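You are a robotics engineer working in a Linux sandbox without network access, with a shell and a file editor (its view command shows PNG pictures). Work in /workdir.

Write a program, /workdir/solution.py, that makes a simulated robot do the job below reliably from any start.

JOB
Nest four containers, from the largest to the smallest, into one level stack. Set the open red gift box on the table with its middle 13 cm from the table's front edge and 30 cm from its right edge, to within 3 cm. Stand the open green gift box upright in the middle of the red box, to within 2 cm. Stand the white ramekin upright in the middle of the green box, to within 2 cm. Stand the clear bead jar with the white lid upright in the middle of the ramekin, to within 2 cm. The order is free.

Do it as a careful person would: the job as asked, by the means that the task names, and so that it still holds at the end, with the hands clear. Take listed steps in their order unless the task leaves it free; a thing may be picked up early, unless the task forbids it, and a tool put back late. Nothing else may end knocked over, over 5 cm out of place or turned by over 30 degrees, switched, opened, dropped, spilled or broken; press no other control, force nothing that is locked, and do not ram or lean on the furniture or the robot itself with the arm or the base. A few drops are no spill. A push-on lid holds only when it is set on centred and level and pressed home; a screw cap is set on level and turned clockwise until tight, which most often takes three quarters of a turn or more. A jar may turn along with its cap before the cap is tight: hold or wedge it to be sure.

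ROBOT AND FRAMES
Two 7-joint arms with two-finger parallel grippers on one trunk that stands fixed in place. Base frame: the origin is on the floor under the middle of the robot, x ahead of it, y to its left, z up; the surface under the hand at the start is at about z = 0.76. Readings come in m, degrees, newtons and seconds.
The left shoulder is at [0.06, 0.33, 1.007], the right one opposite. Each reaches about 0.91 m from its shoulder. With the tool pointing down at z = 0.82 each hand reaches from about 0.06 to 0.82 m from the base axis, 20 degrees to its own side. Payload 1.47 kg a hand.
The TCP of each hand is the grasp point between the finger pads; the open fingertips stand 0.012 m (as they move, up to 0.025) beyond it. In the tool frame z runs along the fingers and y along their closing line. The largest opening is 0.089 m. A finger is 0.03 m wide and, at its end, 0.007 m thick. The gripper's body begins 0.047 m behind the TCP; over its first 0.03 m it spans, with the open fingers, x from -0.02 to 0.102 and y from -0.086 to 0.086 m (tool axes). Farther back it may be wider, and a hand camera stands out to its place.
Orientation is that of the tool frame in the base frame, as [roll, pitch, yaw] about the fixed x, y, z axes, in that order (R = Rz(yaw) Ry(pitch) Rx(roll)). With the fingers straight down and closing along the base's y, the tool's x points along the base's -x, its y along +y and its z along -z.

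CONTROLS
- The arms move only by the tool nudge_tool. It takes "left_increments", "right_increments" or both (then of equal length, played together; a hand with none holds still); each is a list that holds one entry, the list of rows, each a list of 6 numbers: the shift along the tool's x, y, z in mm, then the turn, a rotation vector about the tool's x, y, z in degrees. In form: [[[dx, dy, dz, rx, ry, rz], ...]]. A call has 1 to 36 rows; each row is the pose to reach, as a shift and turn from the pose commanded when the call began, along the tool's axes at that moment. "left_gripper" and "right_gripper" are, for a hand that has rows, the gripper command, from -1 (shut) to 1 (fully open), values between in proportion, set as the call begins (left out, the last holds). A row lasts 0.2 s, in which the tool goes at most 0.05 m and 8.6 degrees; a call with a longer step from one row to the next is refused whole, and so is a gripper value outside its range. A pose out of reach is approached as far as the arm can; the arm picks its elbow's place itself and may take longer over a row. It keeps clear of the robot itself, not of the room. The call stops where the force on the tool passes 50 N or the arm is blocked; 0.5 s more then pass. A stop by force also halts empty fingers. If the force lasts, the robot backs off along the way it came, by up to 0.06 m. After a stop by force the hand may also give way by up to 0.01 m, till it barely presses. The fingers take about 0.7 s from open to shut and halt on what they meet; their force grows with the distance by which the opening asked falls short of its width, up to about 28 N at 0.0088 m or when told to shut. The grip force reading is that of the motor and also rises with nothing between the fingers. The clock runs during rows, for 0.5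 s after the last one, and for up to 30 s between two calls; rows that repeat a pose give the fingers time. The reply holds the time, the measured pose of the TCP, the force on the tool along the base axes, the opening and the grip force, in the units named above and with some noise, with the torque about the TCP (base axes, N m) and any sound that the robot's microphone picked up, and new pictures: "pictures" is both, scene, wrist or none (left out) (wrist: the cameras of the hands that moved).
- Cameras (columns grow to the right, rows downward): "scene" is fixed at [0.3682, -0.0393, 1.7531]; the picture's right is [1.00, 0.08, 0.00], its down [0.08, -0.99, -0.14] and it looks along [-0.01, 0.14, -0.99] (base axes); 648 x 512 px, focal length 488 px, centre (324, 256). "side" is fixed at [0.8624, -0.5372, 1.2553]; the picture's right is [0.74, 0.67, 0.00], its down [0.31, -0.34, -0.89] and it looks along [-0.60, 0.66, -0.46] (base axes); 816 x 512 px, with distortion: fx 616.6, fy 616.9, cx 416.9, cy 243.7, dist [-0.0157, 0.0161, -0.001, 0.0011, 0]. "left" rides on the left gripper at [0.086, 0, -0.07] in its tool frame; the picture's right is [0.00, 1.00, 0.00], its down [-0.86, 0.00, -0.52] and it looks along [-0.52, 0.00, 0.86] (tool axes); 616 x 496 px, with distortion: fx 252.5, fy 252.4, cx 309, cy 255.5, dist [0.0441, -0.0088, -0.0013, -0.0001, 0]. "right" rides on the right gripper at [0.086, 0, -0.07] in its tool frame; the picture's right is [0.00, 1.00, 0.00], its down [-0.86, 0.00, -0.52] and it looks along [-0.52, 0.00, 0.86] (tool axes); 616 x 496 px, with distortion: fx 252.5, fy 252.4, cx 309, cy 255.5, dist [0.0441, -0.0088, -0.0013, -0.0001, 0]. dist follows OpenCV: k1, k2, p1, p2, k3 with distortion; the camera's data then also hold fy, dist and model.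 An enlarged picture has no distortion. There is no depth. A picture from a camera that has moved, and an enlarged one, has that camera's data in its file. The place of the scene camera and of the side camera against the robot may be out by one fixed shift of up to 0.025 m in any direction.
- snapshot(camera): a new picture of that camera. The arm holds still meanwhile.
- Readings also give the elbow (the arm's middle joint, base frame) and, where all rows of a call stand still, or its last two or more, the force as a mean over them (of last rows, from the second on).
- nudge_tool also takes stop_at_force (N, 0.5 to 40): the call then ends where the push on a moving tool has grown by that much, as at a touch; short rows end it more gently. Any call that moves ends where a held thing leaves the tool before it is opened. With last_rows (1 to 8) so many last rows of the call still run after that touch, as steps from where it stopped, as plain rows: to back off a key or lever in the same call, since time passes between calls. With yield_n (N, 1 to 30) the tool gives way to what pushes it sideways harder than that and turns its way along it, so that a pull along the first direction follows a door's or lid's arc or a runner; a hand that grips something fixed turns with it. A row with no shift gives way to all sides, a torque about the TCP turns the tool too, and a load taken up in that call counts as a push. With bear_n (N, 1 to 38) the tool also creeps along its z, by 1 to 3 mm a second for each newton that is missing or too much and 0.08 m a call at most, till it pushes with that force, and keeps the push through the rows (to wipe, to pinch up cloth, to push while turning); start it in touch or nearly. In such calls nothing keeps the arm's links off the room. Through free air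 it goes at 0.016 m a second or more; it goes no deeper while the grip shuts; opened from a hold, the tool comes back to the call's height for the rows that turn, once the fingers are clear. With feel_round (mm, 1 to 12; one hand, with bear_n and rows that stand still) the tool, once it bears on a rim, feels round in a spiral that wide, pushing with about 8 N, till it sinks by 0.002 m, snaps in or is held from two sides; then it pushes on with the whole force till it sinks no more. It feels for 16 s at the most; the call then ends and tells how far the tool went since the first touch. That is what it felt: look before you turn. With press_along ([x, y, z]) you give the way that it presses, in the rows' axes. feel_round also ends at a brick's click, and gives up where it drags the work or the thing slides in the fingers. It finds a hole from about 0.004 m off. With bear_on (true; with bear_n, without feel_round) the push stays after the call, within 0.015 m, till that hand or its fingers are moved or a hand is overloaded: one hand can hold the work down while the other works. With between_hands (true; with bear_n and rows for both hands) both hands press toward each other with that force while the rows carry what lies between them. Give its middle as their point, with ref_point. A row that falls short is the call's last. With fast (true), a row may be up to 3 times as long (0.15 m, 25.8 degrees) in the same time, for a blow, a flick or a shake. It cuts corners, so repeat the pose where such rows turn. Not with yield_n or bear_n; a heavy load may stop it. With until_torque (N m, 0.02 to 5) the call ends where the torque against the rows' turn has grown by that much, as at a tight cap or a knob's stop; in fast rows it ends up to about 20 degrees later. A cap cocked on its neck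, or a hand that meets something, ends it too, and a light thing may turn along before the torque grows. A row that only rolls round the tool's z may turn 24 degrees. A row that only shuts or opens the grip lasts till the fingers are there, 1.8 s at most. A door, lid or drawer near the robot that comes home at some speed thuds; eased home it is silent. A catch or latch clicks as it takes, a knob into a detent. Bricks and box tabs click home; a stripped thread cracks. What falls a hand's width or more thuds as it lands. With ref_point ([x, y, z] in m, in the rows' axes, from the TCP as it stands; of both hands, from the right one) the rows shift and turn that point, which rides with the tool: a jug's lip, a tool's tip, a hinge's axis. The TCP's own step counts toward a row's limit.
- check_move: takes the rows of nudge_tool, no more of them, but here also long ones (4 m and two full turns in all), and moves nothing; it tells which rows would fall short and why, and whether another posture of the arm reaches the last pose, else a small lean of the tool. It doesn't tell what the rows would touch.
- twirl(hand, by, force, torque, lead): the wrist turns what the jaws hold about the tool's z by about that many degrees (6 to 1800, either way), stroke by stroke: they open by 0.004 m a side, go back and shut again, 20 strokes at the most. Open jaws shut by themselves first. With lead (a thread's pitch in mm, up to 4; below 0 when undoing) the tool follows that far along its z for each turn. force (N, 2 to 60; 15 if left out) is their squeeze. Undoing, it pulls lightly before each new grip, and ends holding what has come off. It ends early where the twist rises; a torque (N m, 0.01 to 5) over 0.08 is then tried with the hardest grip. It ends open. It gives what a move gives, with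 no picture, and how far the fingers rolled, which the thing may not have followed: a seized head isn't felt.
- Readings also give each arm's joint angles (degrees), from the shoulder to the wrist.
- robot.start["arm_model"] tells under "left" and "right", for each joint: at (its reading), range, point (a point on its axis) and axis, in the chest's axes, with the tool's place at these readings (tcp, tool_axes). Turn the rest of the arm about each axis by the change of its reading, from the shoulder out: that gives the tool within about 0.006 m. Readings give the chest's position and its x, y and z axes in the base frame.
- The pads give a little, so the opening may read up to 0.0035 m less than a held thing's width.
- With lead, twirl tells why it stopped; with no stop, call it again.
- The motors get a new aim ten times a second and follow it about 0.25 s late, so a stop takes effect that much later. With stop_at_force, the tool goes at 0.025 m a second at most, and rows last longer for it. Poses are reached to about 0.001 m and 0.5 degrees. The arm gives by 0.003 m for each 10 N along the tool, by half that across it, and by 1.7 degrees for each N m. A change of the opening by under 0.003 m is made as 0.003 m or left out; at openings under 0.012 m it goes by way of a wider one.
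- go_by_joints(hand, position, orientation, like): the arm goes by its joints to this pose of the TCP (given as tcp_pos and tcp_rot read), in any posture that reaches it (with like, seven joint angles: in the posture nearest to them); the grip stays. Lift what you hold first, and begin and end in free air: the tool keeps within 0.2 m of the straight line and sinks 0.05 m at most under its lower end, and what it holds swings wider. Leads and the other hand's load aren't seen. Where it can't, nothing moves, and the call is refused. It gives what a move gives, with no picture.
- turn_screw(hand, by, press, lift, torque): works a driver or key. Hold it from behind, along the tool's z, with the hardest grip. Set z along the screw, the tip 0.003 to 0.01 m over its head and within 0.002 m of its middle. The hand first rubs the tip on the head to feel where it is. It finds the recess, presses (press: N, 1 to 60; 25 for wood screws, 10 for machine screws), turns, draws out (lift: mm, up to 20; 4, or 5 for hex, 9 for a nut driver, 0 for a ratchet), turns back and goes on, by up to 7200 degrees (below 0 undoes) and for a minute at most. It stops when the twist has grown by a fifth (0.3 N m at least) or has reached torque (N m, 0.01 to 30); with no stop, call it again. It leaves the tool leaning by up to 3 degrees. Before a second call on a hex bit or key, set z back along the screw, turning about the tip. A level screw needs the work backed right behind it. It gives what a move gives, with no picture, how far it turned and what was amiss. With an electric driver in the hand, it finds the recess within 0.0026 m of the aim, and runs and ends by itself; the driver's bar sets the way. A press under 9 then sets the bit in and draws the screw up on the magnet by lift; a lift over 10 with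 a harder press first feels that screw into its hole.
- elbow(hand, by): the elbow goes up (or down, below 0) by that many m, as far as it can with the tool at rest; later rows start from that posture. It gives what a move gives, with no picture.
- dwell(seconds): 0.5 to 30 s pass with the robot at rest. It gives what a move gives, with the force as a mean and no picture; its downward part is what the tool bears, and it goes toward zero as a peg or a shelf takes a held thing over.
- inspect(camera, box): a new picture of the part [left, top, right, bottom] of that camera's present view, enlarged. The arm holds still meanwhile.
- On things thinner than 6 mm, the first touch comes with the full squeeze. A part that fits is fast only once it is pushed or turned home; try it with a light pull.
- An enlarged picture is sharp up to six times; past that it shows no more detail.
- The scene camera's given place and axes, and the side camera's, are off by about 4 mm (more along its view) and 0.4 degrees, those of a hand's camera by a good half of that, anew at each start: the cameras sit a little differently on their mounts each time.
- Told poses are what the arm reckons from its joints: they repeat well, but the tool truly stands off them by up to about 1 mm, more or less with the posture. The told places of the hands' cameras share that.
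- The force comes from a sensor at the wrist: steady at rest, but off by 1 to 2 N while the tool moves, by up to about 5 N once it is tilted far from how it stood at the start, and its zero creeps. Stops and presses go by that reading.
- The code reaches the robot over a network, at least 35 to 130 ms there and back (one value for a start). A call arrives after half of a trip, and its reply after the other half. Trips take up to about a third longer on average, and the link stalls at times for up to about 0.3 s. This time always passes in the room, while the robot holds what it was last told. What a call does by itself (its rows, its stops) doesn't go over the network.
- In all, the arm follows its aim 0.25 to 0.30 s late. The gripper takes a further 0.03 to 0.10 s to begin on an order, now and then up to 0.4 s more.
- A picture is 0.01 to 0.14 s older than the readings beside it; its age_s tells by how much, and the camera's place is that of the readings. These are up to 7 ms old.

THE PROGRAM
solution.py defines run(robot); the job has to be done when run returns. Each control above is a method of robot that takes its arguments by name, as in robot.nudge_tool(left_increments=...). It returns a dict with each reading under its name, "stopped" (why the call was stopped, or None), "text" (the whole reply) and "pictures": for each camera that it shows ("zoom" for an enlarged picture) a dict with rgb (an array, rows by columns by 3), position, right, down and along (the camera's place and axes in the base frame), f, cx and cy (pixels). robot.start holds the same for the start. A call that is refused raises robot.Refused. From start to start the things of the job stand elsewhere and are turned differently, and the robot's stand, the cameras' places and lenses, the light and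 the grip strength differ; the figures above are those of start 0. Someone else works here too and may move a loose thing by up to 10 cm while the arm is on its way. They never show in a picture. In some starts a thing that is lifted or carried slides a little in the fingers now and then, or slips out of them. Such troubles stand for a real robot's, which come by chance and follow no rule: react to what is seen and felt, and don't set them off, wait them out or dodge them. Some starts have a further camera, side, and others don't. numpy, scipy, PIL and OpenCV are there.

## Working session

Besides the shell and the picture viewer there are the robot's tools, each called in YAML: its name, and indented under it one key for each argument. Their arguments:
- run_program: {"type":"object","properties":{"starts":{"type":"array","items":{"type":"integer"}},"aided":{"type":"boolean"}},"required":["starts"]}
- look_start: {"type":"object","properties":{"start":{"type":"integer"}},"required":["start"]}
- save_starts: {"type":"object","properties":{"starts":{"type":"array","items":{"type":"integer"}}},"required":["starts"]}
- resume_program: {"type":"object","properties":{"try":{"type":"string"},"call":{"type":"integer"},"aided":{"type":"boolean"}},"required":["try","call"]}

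Start 0 reads:
time: 0.0
left_tcp_pos: [0.5732, 0.3193, 0.9994]
left_tcp_rot: [180.0, 0.0, 180.0]
left_wrist_force: [0.0, 0.0, 0.0]
left_wrist_torque: [0.0, 0.0, 0.0]
left_width: 0.0889
left_grip_force: 0.1
left_joint angles: [113.8, -51.4, -82.3, 99.1, -50.8, 90.3, -144.3]
left_elbow: [0.1979, 0.5141, 1.1951]
right_tcp_pos: [0.4889, -0.2546, 1.0108]
right_tcp_rot: [-180.0, 0.0, 179.9]
right_wrist_force: [0.0, 0.0, 0.0]
right_wrist_torque: [0.0, 0.0, 0.0]
right_width: 0.0889
right_grip_force: 0.1
right_joint angles: [103.1, -46.9, -69.4, 115.1, -43.2, 86.7, -135.0]
right_elbow: [0.1532, -0.5151, 1.2209]
chest position: [-0.0, 0.0001, 1.0071]
chest axes: [[1.0, -0.0002, 0.0], [0.0002, 1.0, 0.0], [0.0, 0.0, 1.0]]
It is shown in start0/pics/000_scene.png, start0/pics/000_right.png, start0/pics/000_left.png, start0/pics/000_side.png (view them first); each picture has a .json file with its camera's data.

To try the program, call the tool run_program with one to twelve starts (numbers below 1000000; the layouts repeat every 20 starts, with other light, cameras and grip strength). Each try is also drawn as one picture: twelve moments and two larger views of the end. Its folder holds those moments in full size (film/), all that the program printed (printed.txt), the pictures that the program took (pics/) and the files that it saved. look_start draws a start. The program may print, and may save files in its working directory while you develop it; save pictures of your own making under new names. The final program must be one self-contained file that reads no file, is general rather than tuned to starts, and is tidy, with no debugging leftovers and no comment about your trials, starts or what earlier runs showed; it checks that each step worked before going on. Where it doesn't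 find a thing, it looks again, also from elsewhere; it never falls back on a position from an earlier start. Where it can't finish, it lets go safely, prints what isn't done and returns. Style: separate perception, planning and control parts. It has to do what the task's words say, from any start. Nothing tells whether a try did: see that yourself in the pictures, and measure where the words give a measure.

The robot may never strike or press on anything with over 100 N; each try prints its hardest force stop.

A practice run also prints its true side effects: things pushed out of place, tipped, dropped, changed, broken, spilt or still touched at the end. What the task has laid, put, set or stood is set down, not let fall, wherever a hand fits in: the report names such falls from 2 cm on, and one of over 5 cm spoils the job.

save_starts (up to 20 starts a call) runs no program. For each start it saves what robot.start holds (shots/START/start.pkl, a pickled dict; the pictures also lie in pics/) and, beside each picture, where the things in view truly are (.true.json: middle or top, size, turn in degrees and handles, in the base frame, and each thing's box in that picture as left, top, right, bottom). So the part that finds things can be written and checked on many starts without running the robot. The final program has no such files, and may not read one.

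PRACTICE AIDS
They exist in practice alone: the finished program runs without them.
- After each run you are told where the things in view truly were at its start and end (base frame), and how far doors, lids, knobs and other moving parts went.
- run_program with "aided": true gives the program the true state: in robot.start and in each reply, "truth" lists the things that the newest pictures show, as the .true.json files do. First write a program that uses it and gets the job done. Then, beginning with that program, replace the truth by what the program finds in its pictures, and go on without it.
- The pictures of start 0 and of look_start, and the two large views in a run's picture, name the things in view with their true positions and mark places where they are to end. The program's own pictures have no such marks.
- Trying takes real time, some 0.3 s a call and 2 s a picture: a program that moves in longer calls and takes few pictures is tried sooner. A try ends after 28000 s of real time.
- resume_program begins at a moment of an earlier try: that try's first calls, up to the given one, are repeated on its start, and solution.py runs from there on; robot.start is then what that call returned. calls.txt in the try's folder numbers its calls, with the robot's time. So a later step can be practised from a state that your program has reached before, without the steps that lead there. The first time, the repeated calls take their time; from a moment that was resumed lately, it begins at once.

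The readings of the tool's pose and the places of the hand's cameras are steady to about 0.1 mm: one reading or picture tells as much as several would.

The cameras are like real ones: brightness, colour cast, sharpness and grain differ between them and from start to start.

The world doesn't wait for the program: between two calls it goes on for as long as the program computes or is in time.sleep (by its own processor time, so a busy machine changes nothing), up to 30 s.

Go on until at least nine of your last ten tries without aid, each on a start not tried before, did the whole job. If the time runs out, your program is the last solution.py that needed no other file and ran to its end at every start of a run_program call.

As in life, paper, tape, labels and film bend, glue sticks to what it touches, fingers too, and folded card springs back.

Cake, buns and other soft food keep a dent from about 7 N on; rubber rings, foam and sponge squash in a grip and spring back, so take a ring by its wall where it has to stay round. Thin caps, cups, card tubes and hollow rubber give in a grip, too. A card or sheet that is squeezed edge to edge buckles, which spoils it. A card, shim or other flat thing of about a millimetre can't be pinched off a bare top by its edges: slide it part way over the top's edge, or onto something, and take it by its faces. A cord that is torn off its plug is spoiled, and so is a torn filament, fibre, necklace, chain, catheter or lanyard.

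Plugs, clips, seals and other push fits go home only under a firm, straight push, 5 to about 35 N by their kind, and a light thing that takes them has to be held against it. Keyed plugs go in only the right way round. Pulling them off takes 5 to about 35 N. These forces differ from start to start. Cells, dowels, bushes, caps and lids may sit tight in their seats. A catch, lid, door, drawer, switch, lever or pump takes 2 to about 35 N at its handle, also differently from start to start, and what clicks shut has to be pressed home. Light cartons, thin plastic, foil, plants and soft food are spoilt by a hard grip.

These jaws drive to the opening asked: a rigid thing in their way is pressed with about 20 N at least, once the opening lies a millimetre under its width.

```bash
cd /workdir; ls -laR . | head -50; cat start0/pics/*.json; nproc; python3 -c "import cv2, scipy, numpy; print(cv2.__version__, scipy.__version__, numpy.__version__)"; pip list 2>/dev/null
```

```text
.:
total 16
drwxr-xr-x  4 agent agent 4096 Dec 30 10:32 .
drwxr-xr-x 22 root  root  4096 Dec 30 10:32 ..
drwxr-xr-x  2 agent agent 4096 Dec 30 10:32 pics
drwxr-xr-x  3 agent agent 4096 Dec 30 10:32 start0

./pics:
total 8
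drwxr-xr-x 2 agent agent 4096 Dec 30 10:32 .
drwxr-xr-x 4 agent agent 4096 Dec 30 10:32 ..

./start0:
total 12
drwxr-xr-x 3 agent agent 4096 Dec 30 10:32 .
drwxr-xr-x 4 agent agent 4096 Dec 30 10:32 ..
drwxr-xr-x 2 agent agent 4096 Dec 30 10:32 pics

./start0/pics:
total 1708
drwxr-xr-x 2 agent agent   4096 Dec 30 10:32 .
drwxr-xr-x 3 agent agent   4096 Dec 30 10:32 ..
-rw-r--r-- 1 agent agent    275 Jan  1  1970 000_left.json
-rw-r--r-- 1 agent agent 367694 Jan  1  1970 000_left.png
-rw-r--r-- 1 agent agent    274 Jan  1  1970 000_right.json
-rw-r--r-- 1 agent agent 356735 Jan  1  1970 000_right.png
-rw-r--r-- 1 agent agent    197 Jan  1  1970 000_scene.json
-rw-r--r-- 1 agent agent 474816 Jan  1  1970 000_scene.png
-rw-r--r-- 1 agent agent    275 Jan  1  1970 000_side.json
-rw-r--r-- 1 agent agent 517802 Jan  1  1970 000_side.png
{"position": [0.4873, 0.3192, 1.0705], "right": [0.0001, 1.0, 0.0005], "down": [0.8561, -0.0003, 0.5169], "along": [0.5169, 0.0003, -0.8561], "f": 252.5, "cx": 309.0, "cy": 255.5, "fy": 252.4, "dist": [0.0441, -0.0088, -0.0013, -0.0001, 0], "model": "radial", "age_s": 0.027}{"position": [0.4025, -0.2551, 1.0816], "right": [0.0021, 1.0, 0.0013], "down": [0.8562, -0.0024, 0.5167], "along": [0.5167, -0.0, -0.8562], "f": 252.5, "cx": 309.0, "cy": 255.5, "fy": 252.4, "dist": [0.0441, -0.0088, -0.0013, -0.0001, 0], "model": "radial", "age_s": 0.033}{"position": [0.3682, -0.0393, 1.7531], "right": [0.9966, 0.0827, 0.0], "down": [0.082, -0.9873, -0.1363], "along": [-0.0113, 0.1359, -0.9907], "f": 488.5, "cx": 324.0, "cy": 256.0, "age_s": 0.108}{"position": [0.8624, -0.5372, 1.2553], "right": [0.7422, 0.6702, 0.0], "down": [0.3053, -0.338, -0.8903], "along": [-0.5967, 0.6607, -0.4555], "f": 616.6, "cx": 416.9, "cy": 243.7, "fy": 616.9, "dist": [-0.0157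, 0.0161, -0.001, 0.0011, 0], "model": "radial", "age_s": 0.068}2
4.12.0 1.16.1 2.3.5
```

View /workdir/start0/pics/000_scene.png

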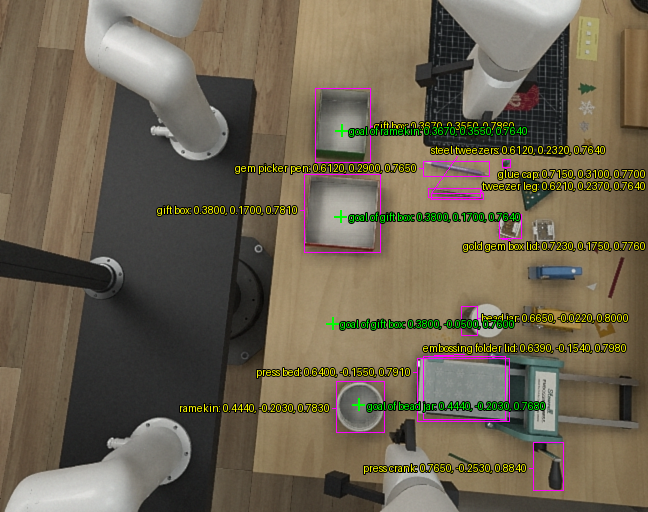

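View /workdir/start0/pics/000_side.png

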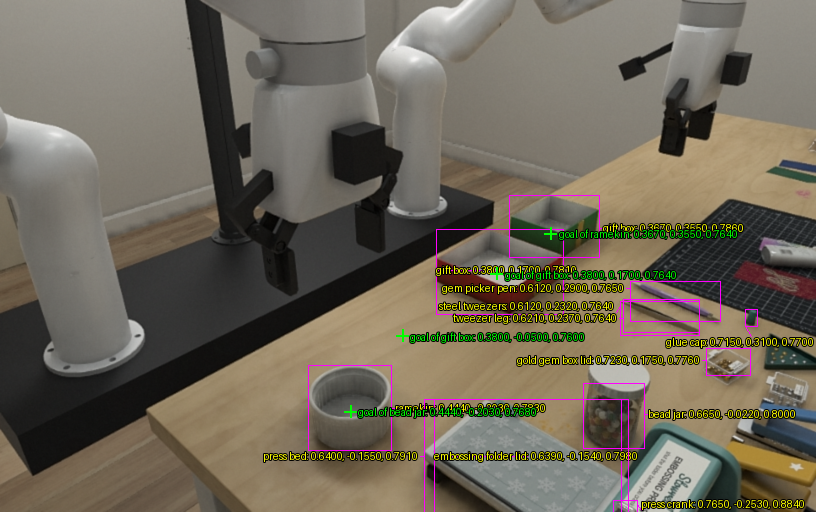

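View /workdir/start0/pics/000_left.png

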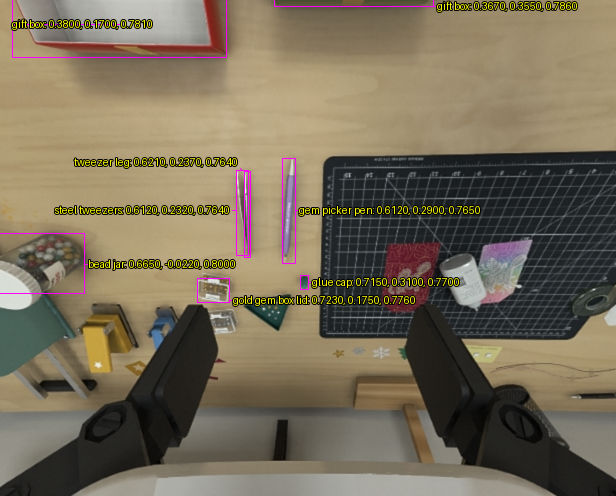

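View /workdir/start0/pics/000_right.png

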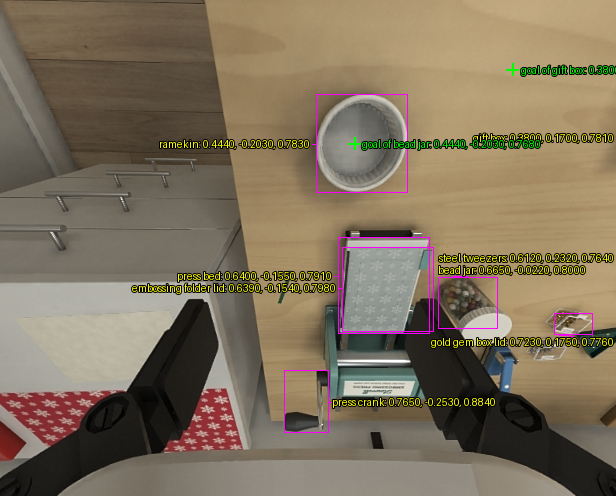

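save_starts:
  starts: [0,1,2,3,4,5,6,7,8,9,10,11,12,13,14,15,16,17,18,19]

```text
shots/0: start.pkl, pics/000_scene.true.json, pics/000_right.true.json, pics/000_left.true.json, pics/000_side.true.json
shots/1: start.pkl, pics/000_scene.true.json, pics/000_right.true.json, pics/000_left.true.json, pics/000_side.true.json
shots/2: start.pkl, pics/000_scene.true.json, pics/000_right.true.json, pics/000_left.true.json, pics/000_side.true.json
shots/3: start.pkl, pics/000_scene.true.json, pics/000_right.true.json, pics/000_left.true.json, pics/000_side.true.json
shots/4: start.pkl, pics/000_scene.true.json, pics/000_right.true.json, pics/000_left.true.json, pics/000_side.true.json
shots/5: start.pkl, pics/000_scene.true.json, pics/000_right.true.json, pics/000_left.true.json, pics/000_side.true.json
shots/6: start.pkl, pics/000_scene.true.json, pics/000_right.true.json, pics/000_left.true.json, pics/000_side.true.json
shots/7: start.pkl, pics/000_scene.true.json, pics/000_right.true.json, pics/000_left.true.json, pics/000_side.true.json
shots/8: start.pkl, pics/000_scene.true.json, pics/000_right.true.json, pics/000_left.true.json, pics/000_side.true.json
shots/9: start.pkl, pics/000_scene.true.json, pics/000_right.true.json, pics/000_left.true.json, pics/000_side.true.json
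shots/10: start.pkl, pics/000_scene.true.json, pics/000_right.true.json, pics/000_left.true.json, pics/000_side.true.json
shots/11: start.pkl, pics/000_scene.true.json, pics/000_right.true.json, pics/000_left.true.json, pics/000_side.true.json
shots/12: start.pkl, pics/000_scene.true.json, pics/000_right.true.json, pics/000_left.true.json, pics/000_side.true.json
shots/13: start.pkl, pics/000_scene.true.json, pics/000_right.true.json, pics/000_left.true.json, pics/000_side.true.json
shots/14: start.pkl, pics/000_scene.true.json, pics/000_right.true.json, pics/000_left.true.json, pics/000_side.true.json
shots/15: start.pkl, pics/000_scene.true.json, pics/000_right.true.json, pics/000_left.true.json, pics/000_side.true.json
shots/16: start.pkl, pics/000_scene.true.json, pics/000_right.true.json, pics/000_left.true.json, pics/000_side.true.json
shots/17: start.pkl, pics/000_scene.true.json, pics/000_right.true.json, pics/000_left.true.json, pics/000_side.true.json
shots/18: start.pkl, pics/000_scene.true.json, pics/000_right.true.json, pics/000_left.true.json, pics/000_side.true.json
shots/19: start.pkl, pics/000_scene.true.json, pics/000_right.true.json, pics/000_left.true.json, pics/000_side.true.json
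```

```bash
cd /workdir; ls shots/0 shots/0/pics; python3 -c "
import pickle, json
s=pickle.load(open('shots/0/start.pkl','rb'))
for k,v in s.items():
    if k=='pictures':
        for c,p in v.items(): print(c,{a:(b.shape if hasattr(b,'shape') else b) for a,b in p.items()})
    else: print(k,':',v)
"; cat shots/0/pics/000_scene.true.json; for i in $(seq 0 19); do echo $i $(ls shots/$i/pics/*.png | xargs -n1 basename); done
```

```text
shots/0:
pics
start.pkl

shots/0/pics:
000_left.json
000_left.png
000_left.true.json
000_right.json
000_right.png
000_right.true.json
000_scene.json
000_scene.png
000_scene.true.json
000_side.json
000_side.png
000_side.true.json
stopped : None
text : time: 0.0
left_tcp_pos: [0.5732, 0.3193, 0.9994]
left_tcp_rot: [180.0, 0.0, 180.0]
left_wrist_force: [0.0, 0.0, 0.0]
left_wrist_torque: [0.0, 0.0, 0.0]
left_width: 0.0889
left_grip_force: 0.1
left_joint angles: [113.8, -51.4, -82.3, 99.1, -50.8, 90.3, -144.3]
left_elbow: [0.1979, 0.5141, 1.1951]
right_tcp_pos: [0.4889, -0.2546, 1.0108]
right_tcp_rot: [-180.0, 0.0, 179.9]
right_wrist_force: [0.0, 0.0, 0.0]
right_wrist_torque: [0.0, 0.0, 0.0]
right_width: 0.0889
right_grip_force: 0.1
right_joint angles: [103.1, -46.9, -69.4, 115.1, -43.2, 86.7, -135.0]
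right_elbow: [0.1532, -0.5151, 1.2209]
chest position: [-0.0, 0.0001, 1.0071]
chest axes: [[1.0, -0.0002, 0.0], [0.0002, 1.0, 0.0], [0.0, 0.0, 1.0]]
time : 0.0
left_tcp_pos : [0.5732, 0.3193, 0.9994]
left_tcp_rot : [180.0, 0.0, 180.0]
left_wrist_force : [0.0, 0.0, 0.0]
left_wrist_torque : [0.0, 0.0, 0.0]
left_width : 0.0889
left_grip_force : 0.1
left_joint angles : [113.8, -51.4, -82.3, 99.1, -50.8, 90.3, -144.3]
left_elbow : [0.1979, 0.5141, 1.1951]
right_tcp_pos : [0.4889, -0.2546, 1.0108]
right_tcp_rot : [-180.0, 0.0, 179.9]
right_wrist_force : [0.0, 0.0, 0.0]
right_wrist_torque : [0.0, 0.0, 0.0]
right_width : 0.0889
right_grip_force : 0.1
right_joint angles : [103.1, -46.9, -69.4, 115.1, -43.2, 86.7, -135.0]
right_elbow : [0.1532, -0.5151, 1.2209]
chest position : [-0.0, 0.0001, 1.0071]
chest axes : [[1.0, -0.0002, 0.0], [0.0002, 1.0, 0.0], [0.0, 0.0, 1.0]]
scene {'position': (3,), 'right': (3,), 'down': (3,), 'along': (3,), 'f': 488.5, 'cx': 324.0, 'cy': 256.0, 'age_s': 0.108, 'rgb': (512, 648, 3)}
right {'position': (3,), 'right': (3,), 'down': (3,), 'along': (3,), 'f': 252.5, 'cx': 309.0, 'cy': 255.5, 'fy': 252.4, 'dist': (5,), 'model': 'radial', 'age_s': 0.033, 'rgb': (496, 616, 3)}
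left {'position': (3,), 'right': (3,), 'down': (3,), 'along': (3,), 'f': 252.5, 'cx': 309.0, 'cy': 255.5, 'fy': 252.4, 'dist': (5,), 'model': 'radial', 'age_s': 0.027, 'rgb': (496, 616, 3)}
side {'position': (3,), 'right': (3,), 'down': (3,), 'along': (3,), 'f': 616.6, 'cx': 416.9, 'cy': 243.7, 'fy': 616.9, 'dist': (5,), 'model': 'radial', 'age_s': 0.068, 'rgb': (512, 816, 3)}
arm_model : {'left': {'at': [113.78, -51.39, -82.28, 99.07, -50.77, 90.27, -144.29], 'range': [[-175.0, 175.0], [-116.0, 118.0], [-175.0, 175.0], [-3.0, 181.0], [-175.0, 175.0], [-95.0, 178.0], [-175.0, 175.0]], 'point': [[0.06, 0.33, 0.0], [0.06, 0.33, 0.0], [0.1523, 0.5395, 0.1828], [0.1981, 0.5145, 0.1883], [0.5112, 0.3637, 0.2392], [0.5112, 0.3637, 0.2392], [0.573, 0.3194, 0.1422]], 'axis': [[0.0, 0.0, -1.0], [0.9151, -0.4032, 0.0], [-0.315, -0.7151, -0.624], [0.3722, 0.5117, -0.7743], [-0.8124, 0.583, -0.0052], [0.583, 0.8125, 0.0005], [-0.0007, -0.0001, 1.0]], 'slides': [False, False, False, False, False, False, False], 'tcp': [0.5731, 0.3194, -0.0076], 'tool_axes': [[-1.0, -0.0008, -0.0007], [-0.0008, 1.0, 0.0001], [0.0007, 0.0001, -1.0]]}, 'right': {'at': [103.1, -46.88, -69.38, 115.09, -43.17, 86.67, -134.96], 'range': [[-175.0, 175.0], [-116.0, 118.0], [-175.0, 175.0], [-3.0, 181.0], [-175.0, 175.0], [-95.0, 178.0], [-175.0, 175.0]], 'point': [[0.06, -0.33, 0.0], [0.06, -0.33, 0.0], [0.1085, -0.5383, 0.2003], [0.1535, -0.5149, 0.2138], [0.4351, -0.3083, 0.2507], [0.4351, -0.3083, 0.2507], [0.4889, -0.2545, 0.1537]], 'axis': [[0.0, 0.0, 1.0], [-0.974, -0.2266, 0.0], [0.1654, -0.711, 0.6835], [-0.488, 0.5432, 0.6832], [0.706, 0.7059, -0.057], [-0.707, 0.7072, 0.0002], [0.0006, 0.0009, -1.0]], 'slides': [False, False, False, False, False, False, False], 'tcp': [0.489, -0.2544, 0.0039], 'tool_axes':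 [[-1.0, 0.0008, -0.0006], [0.0008, 1.0, 0.0009], [0.0006, 0.0009, -1.0]]}}
{"time_s": 0.0, "things": [{"name": "gift box", "centre": [0.38, 0.17, 0.781], "size": [0.141, 0.141, 0.042], "yaw": -90.0, "tilt": 0, "foot_top_z": [0.76, 0.802], "box": [304, 174, 380, 252]}, {"name": "table front strip", "top": [0.385, 0.55, 0.76], "size": [1.6, 0.24], "yaw": -90.0}, {"name": "gift box", "centre": [0.367, 0.355, 0.786], "size": [0.131, 0.101, 0.052], "yaw": -90.0, "tilt": 0, "foot_top_z": [0.76, 0.812], "box": [315, 88, 370, 162]}, {"name": "gift box", "top": [0.38, 0.17, 0.764], "size": [0.134, 0.134], "yaw": -90.0}, {"name": "ramekin", "centre": [0.444, -0.203, 0.783], "size": [0.09, 0.088, 0.046], "yaw": -36.0, "tilt": 0, "foot_top_z": [0.76, 0.806], "box": [336, 381, 384, 432]}, {"name": "green parcel", "top": [0.367, 0.355, 0.764], "size": [0.124, 0.094], "yaw": -90.0}, {"name": "bead jar", "centre": [0.665, -0.022, 0.8], "size": [0.056, 0.056, 0.08], "yaw": 143.0, "tilt": 0, "foot_top_z": [0.76, 0.84], "box": [461, 306, 477, 335]}, {"name": "dish", "top": [0.444, -0.203, 0.768], "size": [0.058, 0.058], "yaw": -36.0}, {"name": "gem picker pen", "centre": [0.612, 0.29, 0.765], "size": [0.011, 0.01, 0.142], "yaw": 83.0, "tilt": 90, "foot_top_z": [0.76, 0.77], "box": [423, 161, 489, 176]}, {"name": "tweezer leg", "centre": [0.621, 0.237, 0.764], "moves": "turns", "axis": [0.0, 0.0, 1.0], "pivot": [0.654, 0.233, 0.764], "now": -0.0, "shut_open": [0.0, 5.0], "box": [428, 188, 480, 197]}, {"name": "steel tweezers", "centre": [0.612, 0.232, 0.764], "size": [0.115, 0.005, 0.009], "yaw": 177.0, "tilt": 0, "foot_top_z": [0.76, 0.769], "box": [431, 193, 483, 199]}, {"name": "glue cap", "centre": [0.715, 0.31, 0.77], "size": [0.013, 0.011, 0.021], "yaw": -90.0, "tilt": 0, "foot_top_z":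 [0.76, 0.781], "box": [502, 159, 510, 167]}, {"name": "embossing folder lid", "centre": [0.639, -0.154, 0.798], "handles": [[0.583, -0.1, 0.798]], "moves": "turns", "axis": [1.0, 0.0, 0.0], "pivot": [0.64, -0.205, 0.798], "now": -0.0, "shut_open": [0.0, 115.0], "box": [423, 356, 505, 419]}, {"name": "press bed", "centre": [0.64, -0.155, 0.791], "moves": "slides", "axis": [1.0, 0.0, 0.0], "now": 0.0, "shut_open": [0.0, 0.21], "box": [417, 358, 509, 421]}, {"name": "press crank", "centre": [0.765, -0.253, 0.884], "handles": [[0.765, -0.271, 0.908]], "moves": "turns", "axis": [0.0, 1.0, 0.0], "pivot": [0.765, -0.235, 0.848], "now": 0.0, "shut_open": [0.0, 360.0], "box": [533, 442, 563, 490]}, {"name": "gold gem box lid", "centre": [0.723, 0.175, 0.776], "handles": [[0.706, 0.18, 0.776]], "moves": "turns", "axis": [0.24, 0.97, 0.0], "pivot": [0.742, 0.17, 0.775], "now": -0.0, "shut_open": [0.0, 150.0], "box": [499, 214, 521, 238]}]}0 000_left.png 000_right.png 000_scene.png 000_side.png
1 000_left.png 000_right.png 000_scene.png 000_side.png
2 000_left.png 000_right.png 000_scene.png 000_side.png
3 000_left.png 000_right.png 000_scene.png 000_side.png
4 000_left.png 000_right.png 000_scene.png 000_side.png
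5 000_left.png 000_right.png 000_scene.png 000_side.png
6 000_left.png 000_right.png 000_scene.png 000_side.png
7 000_left.png 000_right.png 000_scene.png 000_side.png
8 000_left.png 000_right.png 000_scene.png 000_side.png
9 000_left.png 000_right.png 000_scene.png 000_side.png
10 000_left.png 000_right.png 000_scene.png 000_side.png
11 000_left.png 000_right.png 000_scene.png 000_side.png
12 000_left.png 000_right.png 000_scene.png 000_side.png
13 000_left.png 000_right.png 000_scene.png 000_side.png
14 000_left.png 000_right.png 000_scene.png 000_side.png
15 000_left.png 000_right.png 000_scene.png 000_side.png
16 000_left.png 000_right.png 000_scene.png 000_side.png
17 000_left.png 000_right.png 000_scene.png 000_side.png
18 000_left.png 000_right.png 000_scene.png 000_side.png
19 000_left.png 000_right.png 000_scene.png 000_side.png
```

```bash
cd /workdir; python3 -c "
import pickle, json, glob
import numpy as np
for i in range(20):
    s=pickle.load(open(f'shots/{i}/start.pkl','rb'))
    th={}
    for f in sorted(glob.glob(f'shots/{i}/pics/*.true.json')):
        for t in json.load(open(f))['things']:
            th[(t['name'],str(t.get('size')))]=t
    print(i, s['left_tcp_pos'], s['left_tcp_rot'], s['right_tcp_pos'], s['right_tcp_rot'], s['chest position'], list(s['pictures']), s['pictures']['scene']['position'], s['pictures']['scene']['f'])
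    for k,t in th.items():
        if t['name'] in ('gift box','ramekin','bead jar','table front strip'):
            print('    ',t['name'],t.get('centre',t.get('top')),t['size'],t['yaw'],t.get('foot_top_z'))
    print('    others', [k[0] for k in th if k[0] not in ('gift box','ramekin','bead jar','table front strip')])
"
python3 -c "
from PIL import Image
for b in range(4):
    im=Image.new('RGB',(648*3,512*2))
    for j in range(6):
        i=b*6+j
        if i<20: im.paste(Image.open(f'/workdir/shots/{i}/pics/000_scene.png'),((j%3)*648,(j//3)*512))
    im.save(f'/tmp/scenes{b}.png')
"
```

```text
0 [0.5732, 0.3193, 0.9994] [180.0, 0.0, 180.0] [0.4889, -0.2546, 1.0108] [-180.0, 0.0, 179.9] [-0.0, 0.0001, 1.0071] ['scene', 'right', 'left', 'side'] [ 0.3682 -0.0393  1.7531] 488.5
     gift box [0.38, 0.17, 0.781] [0.141, 0.141, 0.042] -90.0 [0.76, 0.802]
     table front strip [0.385, 0.55, 0.76] [1.6, 0.24] -90.0 None
     gift box [0.367, 0.355, 0.786] [0.131, 0.101, 0.052] -90.0 [0.76, 0.812]
     gift box [0.38, 0.17, 0.764] [0.134, 0.134] -90.0 None
     ramekin [0.444, -0.203, 0.783] [0.09, 0.088, 0.046] -36.0 [0.76, 0.806]
     bead jar [0.665, -0.022, 0.8] [0.056, 0.056, 0.08] 143.0 [0.76, 0.84]
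    others ['green parcel', 'dish', 'gem picker pen', 'tweezer leg', 'steel tweezers', 'glue cap', 'embossing folder lid', 'press bed', 'press crank', 'gold gem box lid']
1 [0.3719, 0.1219, 1.093] [180.0, 0.0, 180.0] [0.5685, -0.3505, 1.0182] [180.0, 0.1, 179.9] [0.0001, 0.0, 1.007] ['scene', 'right', 'left', 'side'] [ 0.671  -0.1057  1.7446] 604.7
     gift box [0.406, 0.119, 0.781] [0.141, 0.141, 0.042] -60.0 [0.76, 0.802]
     table front strip [0.385, 0.5, 0.76] [1.6, 0.24] -90.0 None
     gift box [0.364, 0.324, 0.786] [0.131, 0.101, 0.052] -90.0 [0.76, 0.812]
     gift box [0.406, 0.119, 0.764] [0.134, 0.134] -60.0 None
     ramekin [0.514, -0.304, 0.783] [0.09, 0.088, 0.046] -28.0 [0.76, 0.806]
     bead jar [0.607, 0.031, 0.8] [0.056, 0.056, 0.08] -100.0 [0.76, 0.84]
    others ['green parcel', 'dish', 'press crank', 'embossing folder lid', 'green card offcut', 'press bed', 'press roller', 'bead jar lid', 'cream card sheet', 'steel tweezers']
2 [0.4214, 0.1905, 1.0604] [179.9, 0.0, 179.9] [0.5671, -0.2556, 1.0038] [180.0, 0.0, 180.0] [-0.0002, -0.0, 1.0071] ['scene', 'right', 'left', 'side'] [ 0.3905 -0.2415  1.7109] 503.5
     gift box [0.353, 0.131, 0.781] [0.141, 0.141, 0.042] -89.0 [0.76, 0.802]
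     table front strip [0.385, 0.5, 0.76] [1.6, 0.24] -90.0 None
     gift box [0.331, 0.286, 0.786] [0.131, 0.101, 0.052] -90.0 [0.76, 0.812]
     gift box [0.353, 0.131, 0.764] [0.134, 0.134] -89.0 None
     ramekin [0.406, -0.246, 0.783] [0.09, 0.088, 0.046] -170.0 [0.76, 0.806]
     bead jar [0.623, 0.105, 0.8] [0.056, 0.056, 0.08] -54.0 [0.76, 0.84]
    others ['green parcel', 'dish', 'embossing folder lid', 'press bed', 'press crank', 'green card offcut', 'press roller', 'bead jar lid', 'gem picker pen', 'steel tweezers']
3 [0.4188, 0.1969, 1.0586] [-180.0, 0.0, -180.0] [0.4302, -0.17, 1.077] [-179.9, 0.0, -180.0] [-0.0001, -0.0001, 1.0069] ['scene', 'right', 'left', 'side'] [0.7305 0.1215 1.7182] 567.3
     gift box [0.43, 0.17, 0.781] [0.141, 0.141, 0.042] -90.0 [0.76, 0.802]
     table front strip [0.435, 0.55, 0.76] [1.6, 0.24] -90.0 None
     gift box [0.392, 0.329, 0.786] [0.131, 0.101, 0.052] -90.0 [0.76, 0.812]
     gift box [0.43, 0.17, 0.764] [0.134, 0.134] -90.0 None
     ramekin [0.457, -0.231, 0.783] [0.09, 0.088, 0.046] -77.0 [0.76, 0.806]
     bead jar [0.71, 0.024, 0.8] [0.056, 0.056, 0.08] -63.0 [0.76, 0.84]
    others ['green parcel', 'dish', 'embossing folder lid', 'press bed', 'steel tweezers', 'tweezer leg', 'gem picker pen', 'bead jar lid', 'press crank', 'green card offcut']
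4 [0.3633, 0.1461, 1.0925] [180.0, -0.1, 179.9] [0.4212, -0.1924, 1.0708] [180.0, 0.1, -180.0] [-0.0, 0.0001, 1.0071] ['scene', 'right', 'left', 'side'] [0.1631 0.0065 1.7298] 620.8
     gift box [0.38, 0.12, 0.781] [0.141, 0.141, 0.042] -90.0 [0.76, 0.802]
     table front strip [0.385, 0.5, 0.76] [1.6, 0.24] -90.0 None
     gift box [0.408, 0.281, 0.786] [0.131, 0.101, 0.052] -90.0 [0.76, 0.812]
     gift box [0.38, 0.12, 0.764] [0.134, 0.134] -90.0 None
     ramekin [0.354, -0.279, 0.783] [0.09, 0.088, 0.046] -28.0 [0.76, 0.806]
     bead jar [0.527, 0.097, 0.8] [0.056, 0.056, 0.08] 169.0 [0.76, 0.84]
    others ['green parcel', 'dish', 'bead jar lid', 'embossing folder lid', 'press bed', 'press crank', 'steel tweezers', 'tweezer leg', 'green card offcut', 'gem picker pen']
5 [0.4449, 0.1292, 1.0421] [179.9, 0.0, -180.0] [0.4498, -0.2051, 0.9897] [179.9, 0.1, 179.9] [-0.0002, 0.0003, 1.0071] ['scene', 'right', 'left', 'side'] [ 0.0859 -0.1315  2.0349] 703.4
     gift box [0.424, 0.102, 0.781] [0.141, 0.141, 0.042] 112.0 [0.76, 0.802]
     table front strip [0.385, 0.5, 0.76] [1.6, 0.24] -90.0 None
     gift box [0.441, 0.29, 0.786] [0.131, 0.101, 0.052] -90.0 [0.76, 0.812]
     gift box [0.424, 0.102, 0.764] [0.134, 0.134] 112.0 None
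     ramekin [0.445, -0.264, 0.783] [0.09, 0.088, 0.046] -94.0 [0.76, 0.806]
     bead jar [0.641, 0.123, 0.8] [0.056, 0.056, 0.08] -170.0 [0.76, 0.84]
    others ['green parcel', 'dish', 'embossing folder lid', 'press bed', 'bead jar lid', 'steel tweezers', 'tweezer leg', 'green card offcut', 'gem picker pen', 'press crank']
6 [0.4189, 0.1959, 1.0505] [-180.0, -0.1, -179.9] [0.4136, -0.208, 1.0738] [-180.0, 0.0, 179.9] [-0.0001, -0.0, 1.007] ['scene', 'right', 'left', 'side'] [ 0.2471 -0.2521  1.7515] 494.9
     gift box [0.33, 0.12, 0.781] [0.141, 0.141, 0.042] -90.0 [0.76, 0.802]
     table front strip [0.335, 0.5, 0.76] [1.6, 0.24] -90.0 None
     gift box [0.319, 0.315, 0.786] [0.131, 0.101, 0.052] -90.0 [0.76, 0.812]
     gift box [0.33, 0.12, 0.764] [0.134, 0.134] -90.0 None
     ramekin [0.281, -0.236, 0.783] [0.09, 0.088, 0.046] -165.0 [0.76, 0.806]
     bead jar [0.631, 0.003, 0.8] [0.056, 0.056, 0.08] -142.0 [0.76, 0.84]
    others ['green parcel', 'dish', 'gem picker pen', 'tweezer leg', 'steel tweezers', 'embossing folder lid', 'press bed', 'bead jar lid', 'press crank', 'glue cap']
7 [0.4446, 0.1286, 0.9895] [180.0, 0.0, -180.0] [0.4358, -0.2611, 1.098] [-180.0, 0.0, 179.9] [-0.0, -0.0001, 1.0071] ['scene', 'right', 'left', 'side'] [-0.0365 -0.1072  2.0541] 703.4
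     gift box [0.371, 0.063, 0.781] [0.141, 0.141, 0.042] -178.0 [0.76, 0.802]
     table front strip [0.385, 0.45, 0.76] [1.6, 0.24] -90.0 None
     gift box [0.419, 0.238, 0.786] [0.131, 0.101, 0.052] -90.0 [0.76, 0.812]
     gift box [0.371, 0.063, 0.764] [0.134, 0.134] -178.0 None
     ramekin [0.461, -0.339, 0.783] [0.09, 0.088, 0.046] 169.0 [0.76, 0.806]
     bead jar [0.523, 0.047, 0.8] [0.056, 0.056, 0.08] 47.0 [0.76, 0.84]
    others ['green parcel', 'dish', 'bead jar lid', 'steel tweezers', 'tweezer leg', 'gem picker pen', 'gold gem box lid', 'glue cap', 'embossing folder lid', 'gold gem box']
8 [0.3834, 0.0783, 1.0865] [179.9, 0.0, 179.9] [0.4001, -0.2318, 1.0646] [179.8, 0.1, -179.9] [0.0001, -0.0002, 1.007] ['scene', 'right', 'left', 'side'] [ 0.0468 -0.147   1.7083] 562.1
     gift box [0.33, 0.07, 0.781] [0.141, 0.141, 0.042] -90.0 [0.76, 0.802]
     table front strip [0.335, 0.45, 0.76] [1.6, 0.24] -90.0 None
     gift box [0.342, 0.236, 0.786] [0.131, 0.101, 0.052] -90.0 [0.76, 0.812]
     gift box [0.33, 0.07, 0.764] [0.134, 0.134] -90.0 None
     ramekin [0.353, -0.318, 0.783] [0.09, 0.088, 0.046] 45.0 [0.76, 0.806]
     bead jar [0.55, -0.033, 0.8] [0.056, 0.056, 0.08] 60.0 [0.76, 0.84]
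    others ['green parcel', 'dish', 'bead jar lid', 'embossing folder lid', 'press bed', 'steel tweezers', 'tweezer leg', 'press crank', 'gem picker pen', 'press roller']
9 [0.447, 0.1186, 1.013] [-180.0, 0.0, 180.0] [0.5569, -0.3372, 1.0176] [-180.0, 0.1, 179.9] [0.0002, -0.0, 1.007] ['scene', 'right', 'left', 'side'] [ 0.0559 -0.0787  1.7566] 626.0
     gift box [0.351, 0.063, 0.781] [0.141, 0.141, 0.042] -72.0 [0.76, 0.802]
     table front strip [0.335, 0.45, 0.76] [1.6, 0.24] -90.0 None
     gift box [0.302, 0.267, 0.786] [0.131, 0.101, 0.052] -90.0 [0.76, 0.812]
     gift box [0.351, 0.063, 0.764] [0.134, 0.134] -72.0 None
     ramekin [0.449, -0.329, 0.783] [0.09, 0.088, 0.046] 134.0 [0.76, 0.806]
     bead jar [0.574, -0.029, 0.8] [0.056, 0.056, 0.08] -51.0 [0.76, 0.84]
    others ['green parcel', 'dish', 'press crank', 'embossing folder lid', 'press bed', 'bead jar lid', 'press roller', 'green card offcut', 'steel tweezers', 'tweezer leg']
10 [0.4141, 0.207, 1.0954] [180.0, 0.0, 180.0] [0.4568, -0.2262, 1.0046] [180.0, 0.0, 179.9] [0.0, -0.0001, 1.0072] ['scene', 'right', 'left', 'side'] [ 0.1993 -0.0396  1.7809] 629.1
     gift box [0.294, 0.158, 0.781] [0.141, 0.141, 0.042] -63.0 [0.76, 0.802]
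     table front strip [0.335, 0.55, 0.76] [1.6, 0.24] -90.0 None
     gift box [0.267, 0.366, 0.786] [0.131, 0.101, 0.052] -90.0 [0.76, 0.812]
     gift box [0.294, 0.158, 0.764] [0.134, 0.134] -63.0 None
     ramekin [0.446, -0.235, 0.783] [0.09, 0.088, 0.046] -115.0 [0.76, 0.806]
     bead jar [0.55, 0.012, 0.8] [0.056, 0.056, 0.08] 134.0 [0.76, 0.84]
    others ['green parcel', 'dish', 'embossing folder lid', 'press bed', 'press crank', 'green card offcut', 'bead jar lid', 'press roller', 'steel tweezers', 'tweezer leg']
11 [0.4359, 0.1555, 1.04] [180.0, 0.0, 180.0] [0.4338, -0.1609, 1.0704] [-180.0, 0.1, 179.9] [0.0001, 0.0001, 1.0068] ['scene', 'right', 'left', 'side'] [ 0.0439 -0.0102  1.6941] 577.5
     gift box [0.394, 0.175, 0.781] [0.141, 0.141, 0.042] 26.0 [0.76, 0.802]
     table front strip [0.385, 0.55, 0.76] [1.6, 0.24] -90.0 None
     gift box [0.401, 0.349, 0.786] [0.131, 0.101, 0.052] -90.0 [0.76, 0.812]
     gift box [0.394, 0.175, 0.764] [0.134, 0.134] 26.0 None
     ramekin [0.431, -0.251, 0.783] [0.09, 0.088, 0.046] 10.0 [0.76, 0.806]
     bead jar [0.55, 0.022, 0.8] [0.056, 0.056, 0.08] -127.0 [0.76, 0.84]
    others ['green parcel', 'dish', 'bead jar lid', 'embossing folder lid', 'steel tweezers', 'tweezer leg', 'press bed', 'gem picker pen', 'press crank', 'gold gem box lid']
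12 [0.4501, 0.1085, 1.0307] [180.0, 0.0, -180.0] [0.4002, -0.2324, 1.0983] [180.0, 0.1, -179.9] [0.0001, 0.0, 1.007] ['scene', 'right', 'left', 'side'] [ 0.2833 -0.2049  1.747 ] 570.9
     gift box [0.369, 0.101, 0.781] [0.141, 0.141, 0.042] 14.0 [0.76, 0.802]
     table front strip [0.335, 0.5, 0.76] [1.6, 0.24] -90.0 None
     gift box [0.385, 0.278, 0.786] [0.131, 0.101, 0.052] -90.0 [0.76, 0.812]
     gift box [0.369, 0.101, 0.764] [0.134, 0.134] 14.0 None
     ramekin [0.295, -0.266, 0.783] [0.09, 0.088, 0.046] 74.0 [0.76, 0.806]
     bead jar [0.581, 0.08, 0.8] [0.056, 0.056, 0.08] 180.0 [0.76, 0.84]
    others ['green parcel', 'dish', 'bead jar lid', 'steel tweezers', 'tweezer leg', 'gem picker pen', 'gold gem box lid', 'gold gem box', 'embossing folder lid', 'press bed']
13 [0.4383, 0.149, 1.0631] [179.9, 0.2, 179.8] [0.4178, -0.1989, 1.0201] [180.0, 0.0, 179.9] [0.0001, 0.0001, 1.007] ['scene', 'right', 'left', 'side'] [ 0.297  -0.0455  1.8123] 460.4
     gift box [0.33, 0.12, 0.781] [0.141, 0.141, 0.042] -90.0 [0.76, 0.802]
     table front strip [0.335, 0.5, 0.76] [1.6, 0.24] -90.0 None
     gift box [0.336, 0.321, 0.786] [0.131, 0.101, 0.052] -90.0 [0.76, 0.812]
     gift box [0.33, 0.12, 0.764] [0.134, 0.134] -90.0 None
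     ramekin [0.28, -0.251, 0.783] [0.09, 0.088, 0.046] -145.0 [0.76, 0.806]
     bead jar [0.634, 0.049, 0.8] [0.056, 0.056, 0.08] -123.0 [0.76, 0.84]
    others ['green parcel', 'dish', 'embossing folder lid', 'press bed', 'bead jar lid', 'steel tweezers', 'tweezer leg', 'gem picker pen', 'press crank', 'green card offcut']
14 [0.349, 0.1775, 1.098] [180.0, 0.0, 179.9] [0.4151, -0.2049, 1.0303] [-179.9, 0.0, -180.0] [-0.0002, 0.0001, 1.0069] ['scene', 'right', 'left', 'side'] [0.609  0.0079 1.7725] 501.2
     gift box [0.406, 0.178, 0.781] [0.141, 0.141, 0.042] 27.0 [0.76, 0.802]
     table front strip [0.435, 0.55, 0.76] [1.6, 0.24] -90.0 None
     gift box [0.397, 0.38, 0.786] [0.131, 0.101, 0.052] -90.0 [0.76, 0.812]
     gift box [0.406, 0.178, 0.764] [0.134, 0.134] 27.0 None
     ramekin [0.482, -0.236, 0.783] [0.09, 0.088, 0.046] 77.0 [0.76, 0.806]
     bead jar [0.721, -0.013, 0.8] [0.056, 0.056, 0.08] 138.0 [0.76, 0.84]
    others ['green parcel', 'dish', 'embossing folder lid', 'press bed', 'bead jar lid', 'green card offcut', 'press crank']
15 [0.3776, 0.103, 1.0667] [179.9, 0.0, 180.0] [0.4124, -0.2103, 1.032] [180.0, 0.1, 179.9] [-0.0001, 0.0, 1.0071] ['scene', 'right', 'left', 'side'] [ 0.1168 -0.2116  2.0979] 703.4
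     gift box [0.33, 0.12, 0.781] [0.141, 0.141, 0.042] -90.0 [0.76, 0.802]
     table front strip [0.335, 0.5, 0.76] [1.6, 0.24] -90.0 None
     gift box [0.289, 0.28, 0.786] [0.131, 0.101, 0.052] -90.0 [0.76, 0.812]
     gift box [0.33, 0.12, 0.764] [0.134, 0.134] -90.0 None
     ramekin [0.378, -0.271, 0.783] [0.09, 0.088, 0.046] 105.0 [0.76, 0.806]
     bead jar [0.626, -0.036, 0.8] [0.056, 0.056, 0.08] -68.0 [0.76, 0.84]
    others ['green parcel', 'dish', 'embossing folder lid', 'press bed', 'bead jar lid', 'press crank', 'green card offcut', 'steel tweezers', 'tweezer leg', 'press roller']
16 [0.4384, 0.1473, 1.0523] [179.9, -0.1, 180.0] [0.4144, -0.2051, 1.0272] [-179.8, -0.1, 180.0] [0.0, -0.0, 1.0073] ['scene', 'right', 'left', 'side'] [ 0.1079 -0.1944  1.7201] 575.9
     gift box [0.38, 0.12, 0.781] [0.141, 0.141, 0.042] -90.0 [0.76, 0.802]
     table front strip [0.385, 0.5, 0.76] [1.6, 0.24] -90.0 None
     gift box [0.419, 0.291, 0.786] [0.131, 0.101, 0.052] -90.0 [0.76, 0.812]
     gift box [0.38, 0.12, 0.764] [0.134, 0.134] -90.0 None
     ramekin [0.324, -0.248, 0.783] [0.09, 0.088, 0.046] -148.0 [0.76, 0.806]
     bead jar [0.657, 0.047, 0.8] [0.056, 0.056, 0.08] -117.0 [0.76, 0.84]
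    others ['green parcel', 'dish', 'embossing folder lid', 'bead jar lid', 'press bed', 'steel tweezers', 'tweezer leg', 'gem picker pen', 'green card offcut', 'press crank']
17 [0.4361, 0.1554, 1.0328] [180.0, 0.0, 180.0] [0.3968, -0.2381, 1.0989] [180.0, 0.2, 180.0] [0.0001, -0.0, 1.0071] ['scene', 'right', 'left', 'side'] [-0.0536 -0.1308  2.0574] 703.4
     gift box [0.342, 0.101, 0.781] [0.141, 0.141, 0.042] 114.0 [0.76, 0.802]
     table front strip [0.335, 0.5, 0.76] [1.6, 0.24] -90.0 None
     gift box [0.369, 0.329, 0.786] [0.131, 0.101, 0.052] -90.0 [0.76, 0.812]
     gift box [0.342, 0.101, 0.764] [0.134, 0.134] 114.0 None
     ramekin [0.313, -0.289, 0.783] [0.09, 0.088, 0.046] 149.0 [0.76, 0.806]
     bead jar [0.548, -0.054, 0.8] [0.056, 0.056, 0.08] 73.0 [0.76, 0.84]
    others ['green parcel', 'dish', 'steel tweezers', 'tweezer leg', 'bead jar lid', 'gem picker pen', 'gold gem box lid', 'embossing folder lid', 'gold gem', 'gold gem box']
18 [0.4428, 0.1339, 1.0561] [179.9, 0.0, 179.8] [0.5793, -0.3264, 1.0161] [180.0, 0.0, 179.9] [-0.0, 0.0001, 1.0072] ['scene', 'right', 'left', 'side'] [ 0.136  -0.0392  2.0755] 703.4
     gift box [0.368, 0.07, 0.781] [0.141, 0.141, 0.042] -100.0 [0.76, 0.802]
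     table front strip [0.385, 0.45, 0.76] [1.6, 0.24] -90.0 None
     gift box [0.411, 0.241, 0.786] [0.131, 0.101, 0.052] -90.0 [0.76, 0.812]
     gift box [0.368, 0.07, 0.764] [0.134, 0.134] -100.0 None
     ramekin [0.426, -0.306, 0.783] [0.09, 0.088, 0.046] -27.0 [0.76, 0.806]
     bead jar [0.53, -0.04, 0.8] [0.056, 0.056, 0.08] 129.0 [0.76, 0.84]
    others ['green parcel', 'dish', 'press crank', 'embossing folder lid', 'press bed', 'green card offcut', 'press roller', 'bead jar lid', 'steel tweezers', 'tweezer leg']
19 [0.456, 0.0806, 1.003] [180.0, 0.0, -180.0] [0.3987, -0.2339, 1.0382] [179.9, 0.1, -180.0] [0.0, -0.0001, 1.0069] ['scene', 'right', 'left', 'side'] [0.1542 0.0262 1.7384] 537.1
     gift box [0.376, 0.08, 0.781] [0.141, 0.141, 0.042] 45.0 [0.76, 0.802]
     gift box [0.398, 0.277, 0.786] [0.131, 0.101, 0.052] -90.0 [0.76, 0.812]
     gift box [0.376, 0.08, 0.764] [0.134, 0.134] 45.0 None
     ramekin [0.405, -0.316, 0.783] [0.09, 0.088, 0.046] -105.0 [0.76, 0.806]
     bead jar [0.626, -0.066, 0.8] [0.056, 0.056, 0.08] -177.0 [0.76, 0.84]
    others ['green parcel', 'dish', 'bead jar lid', 'steel tweezers', 'tweezer leg', 'gem picker pen', 'embossing folder lid', 'press bed', 'gold gem box lid', 'gold gem box', 'gold gem']
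```

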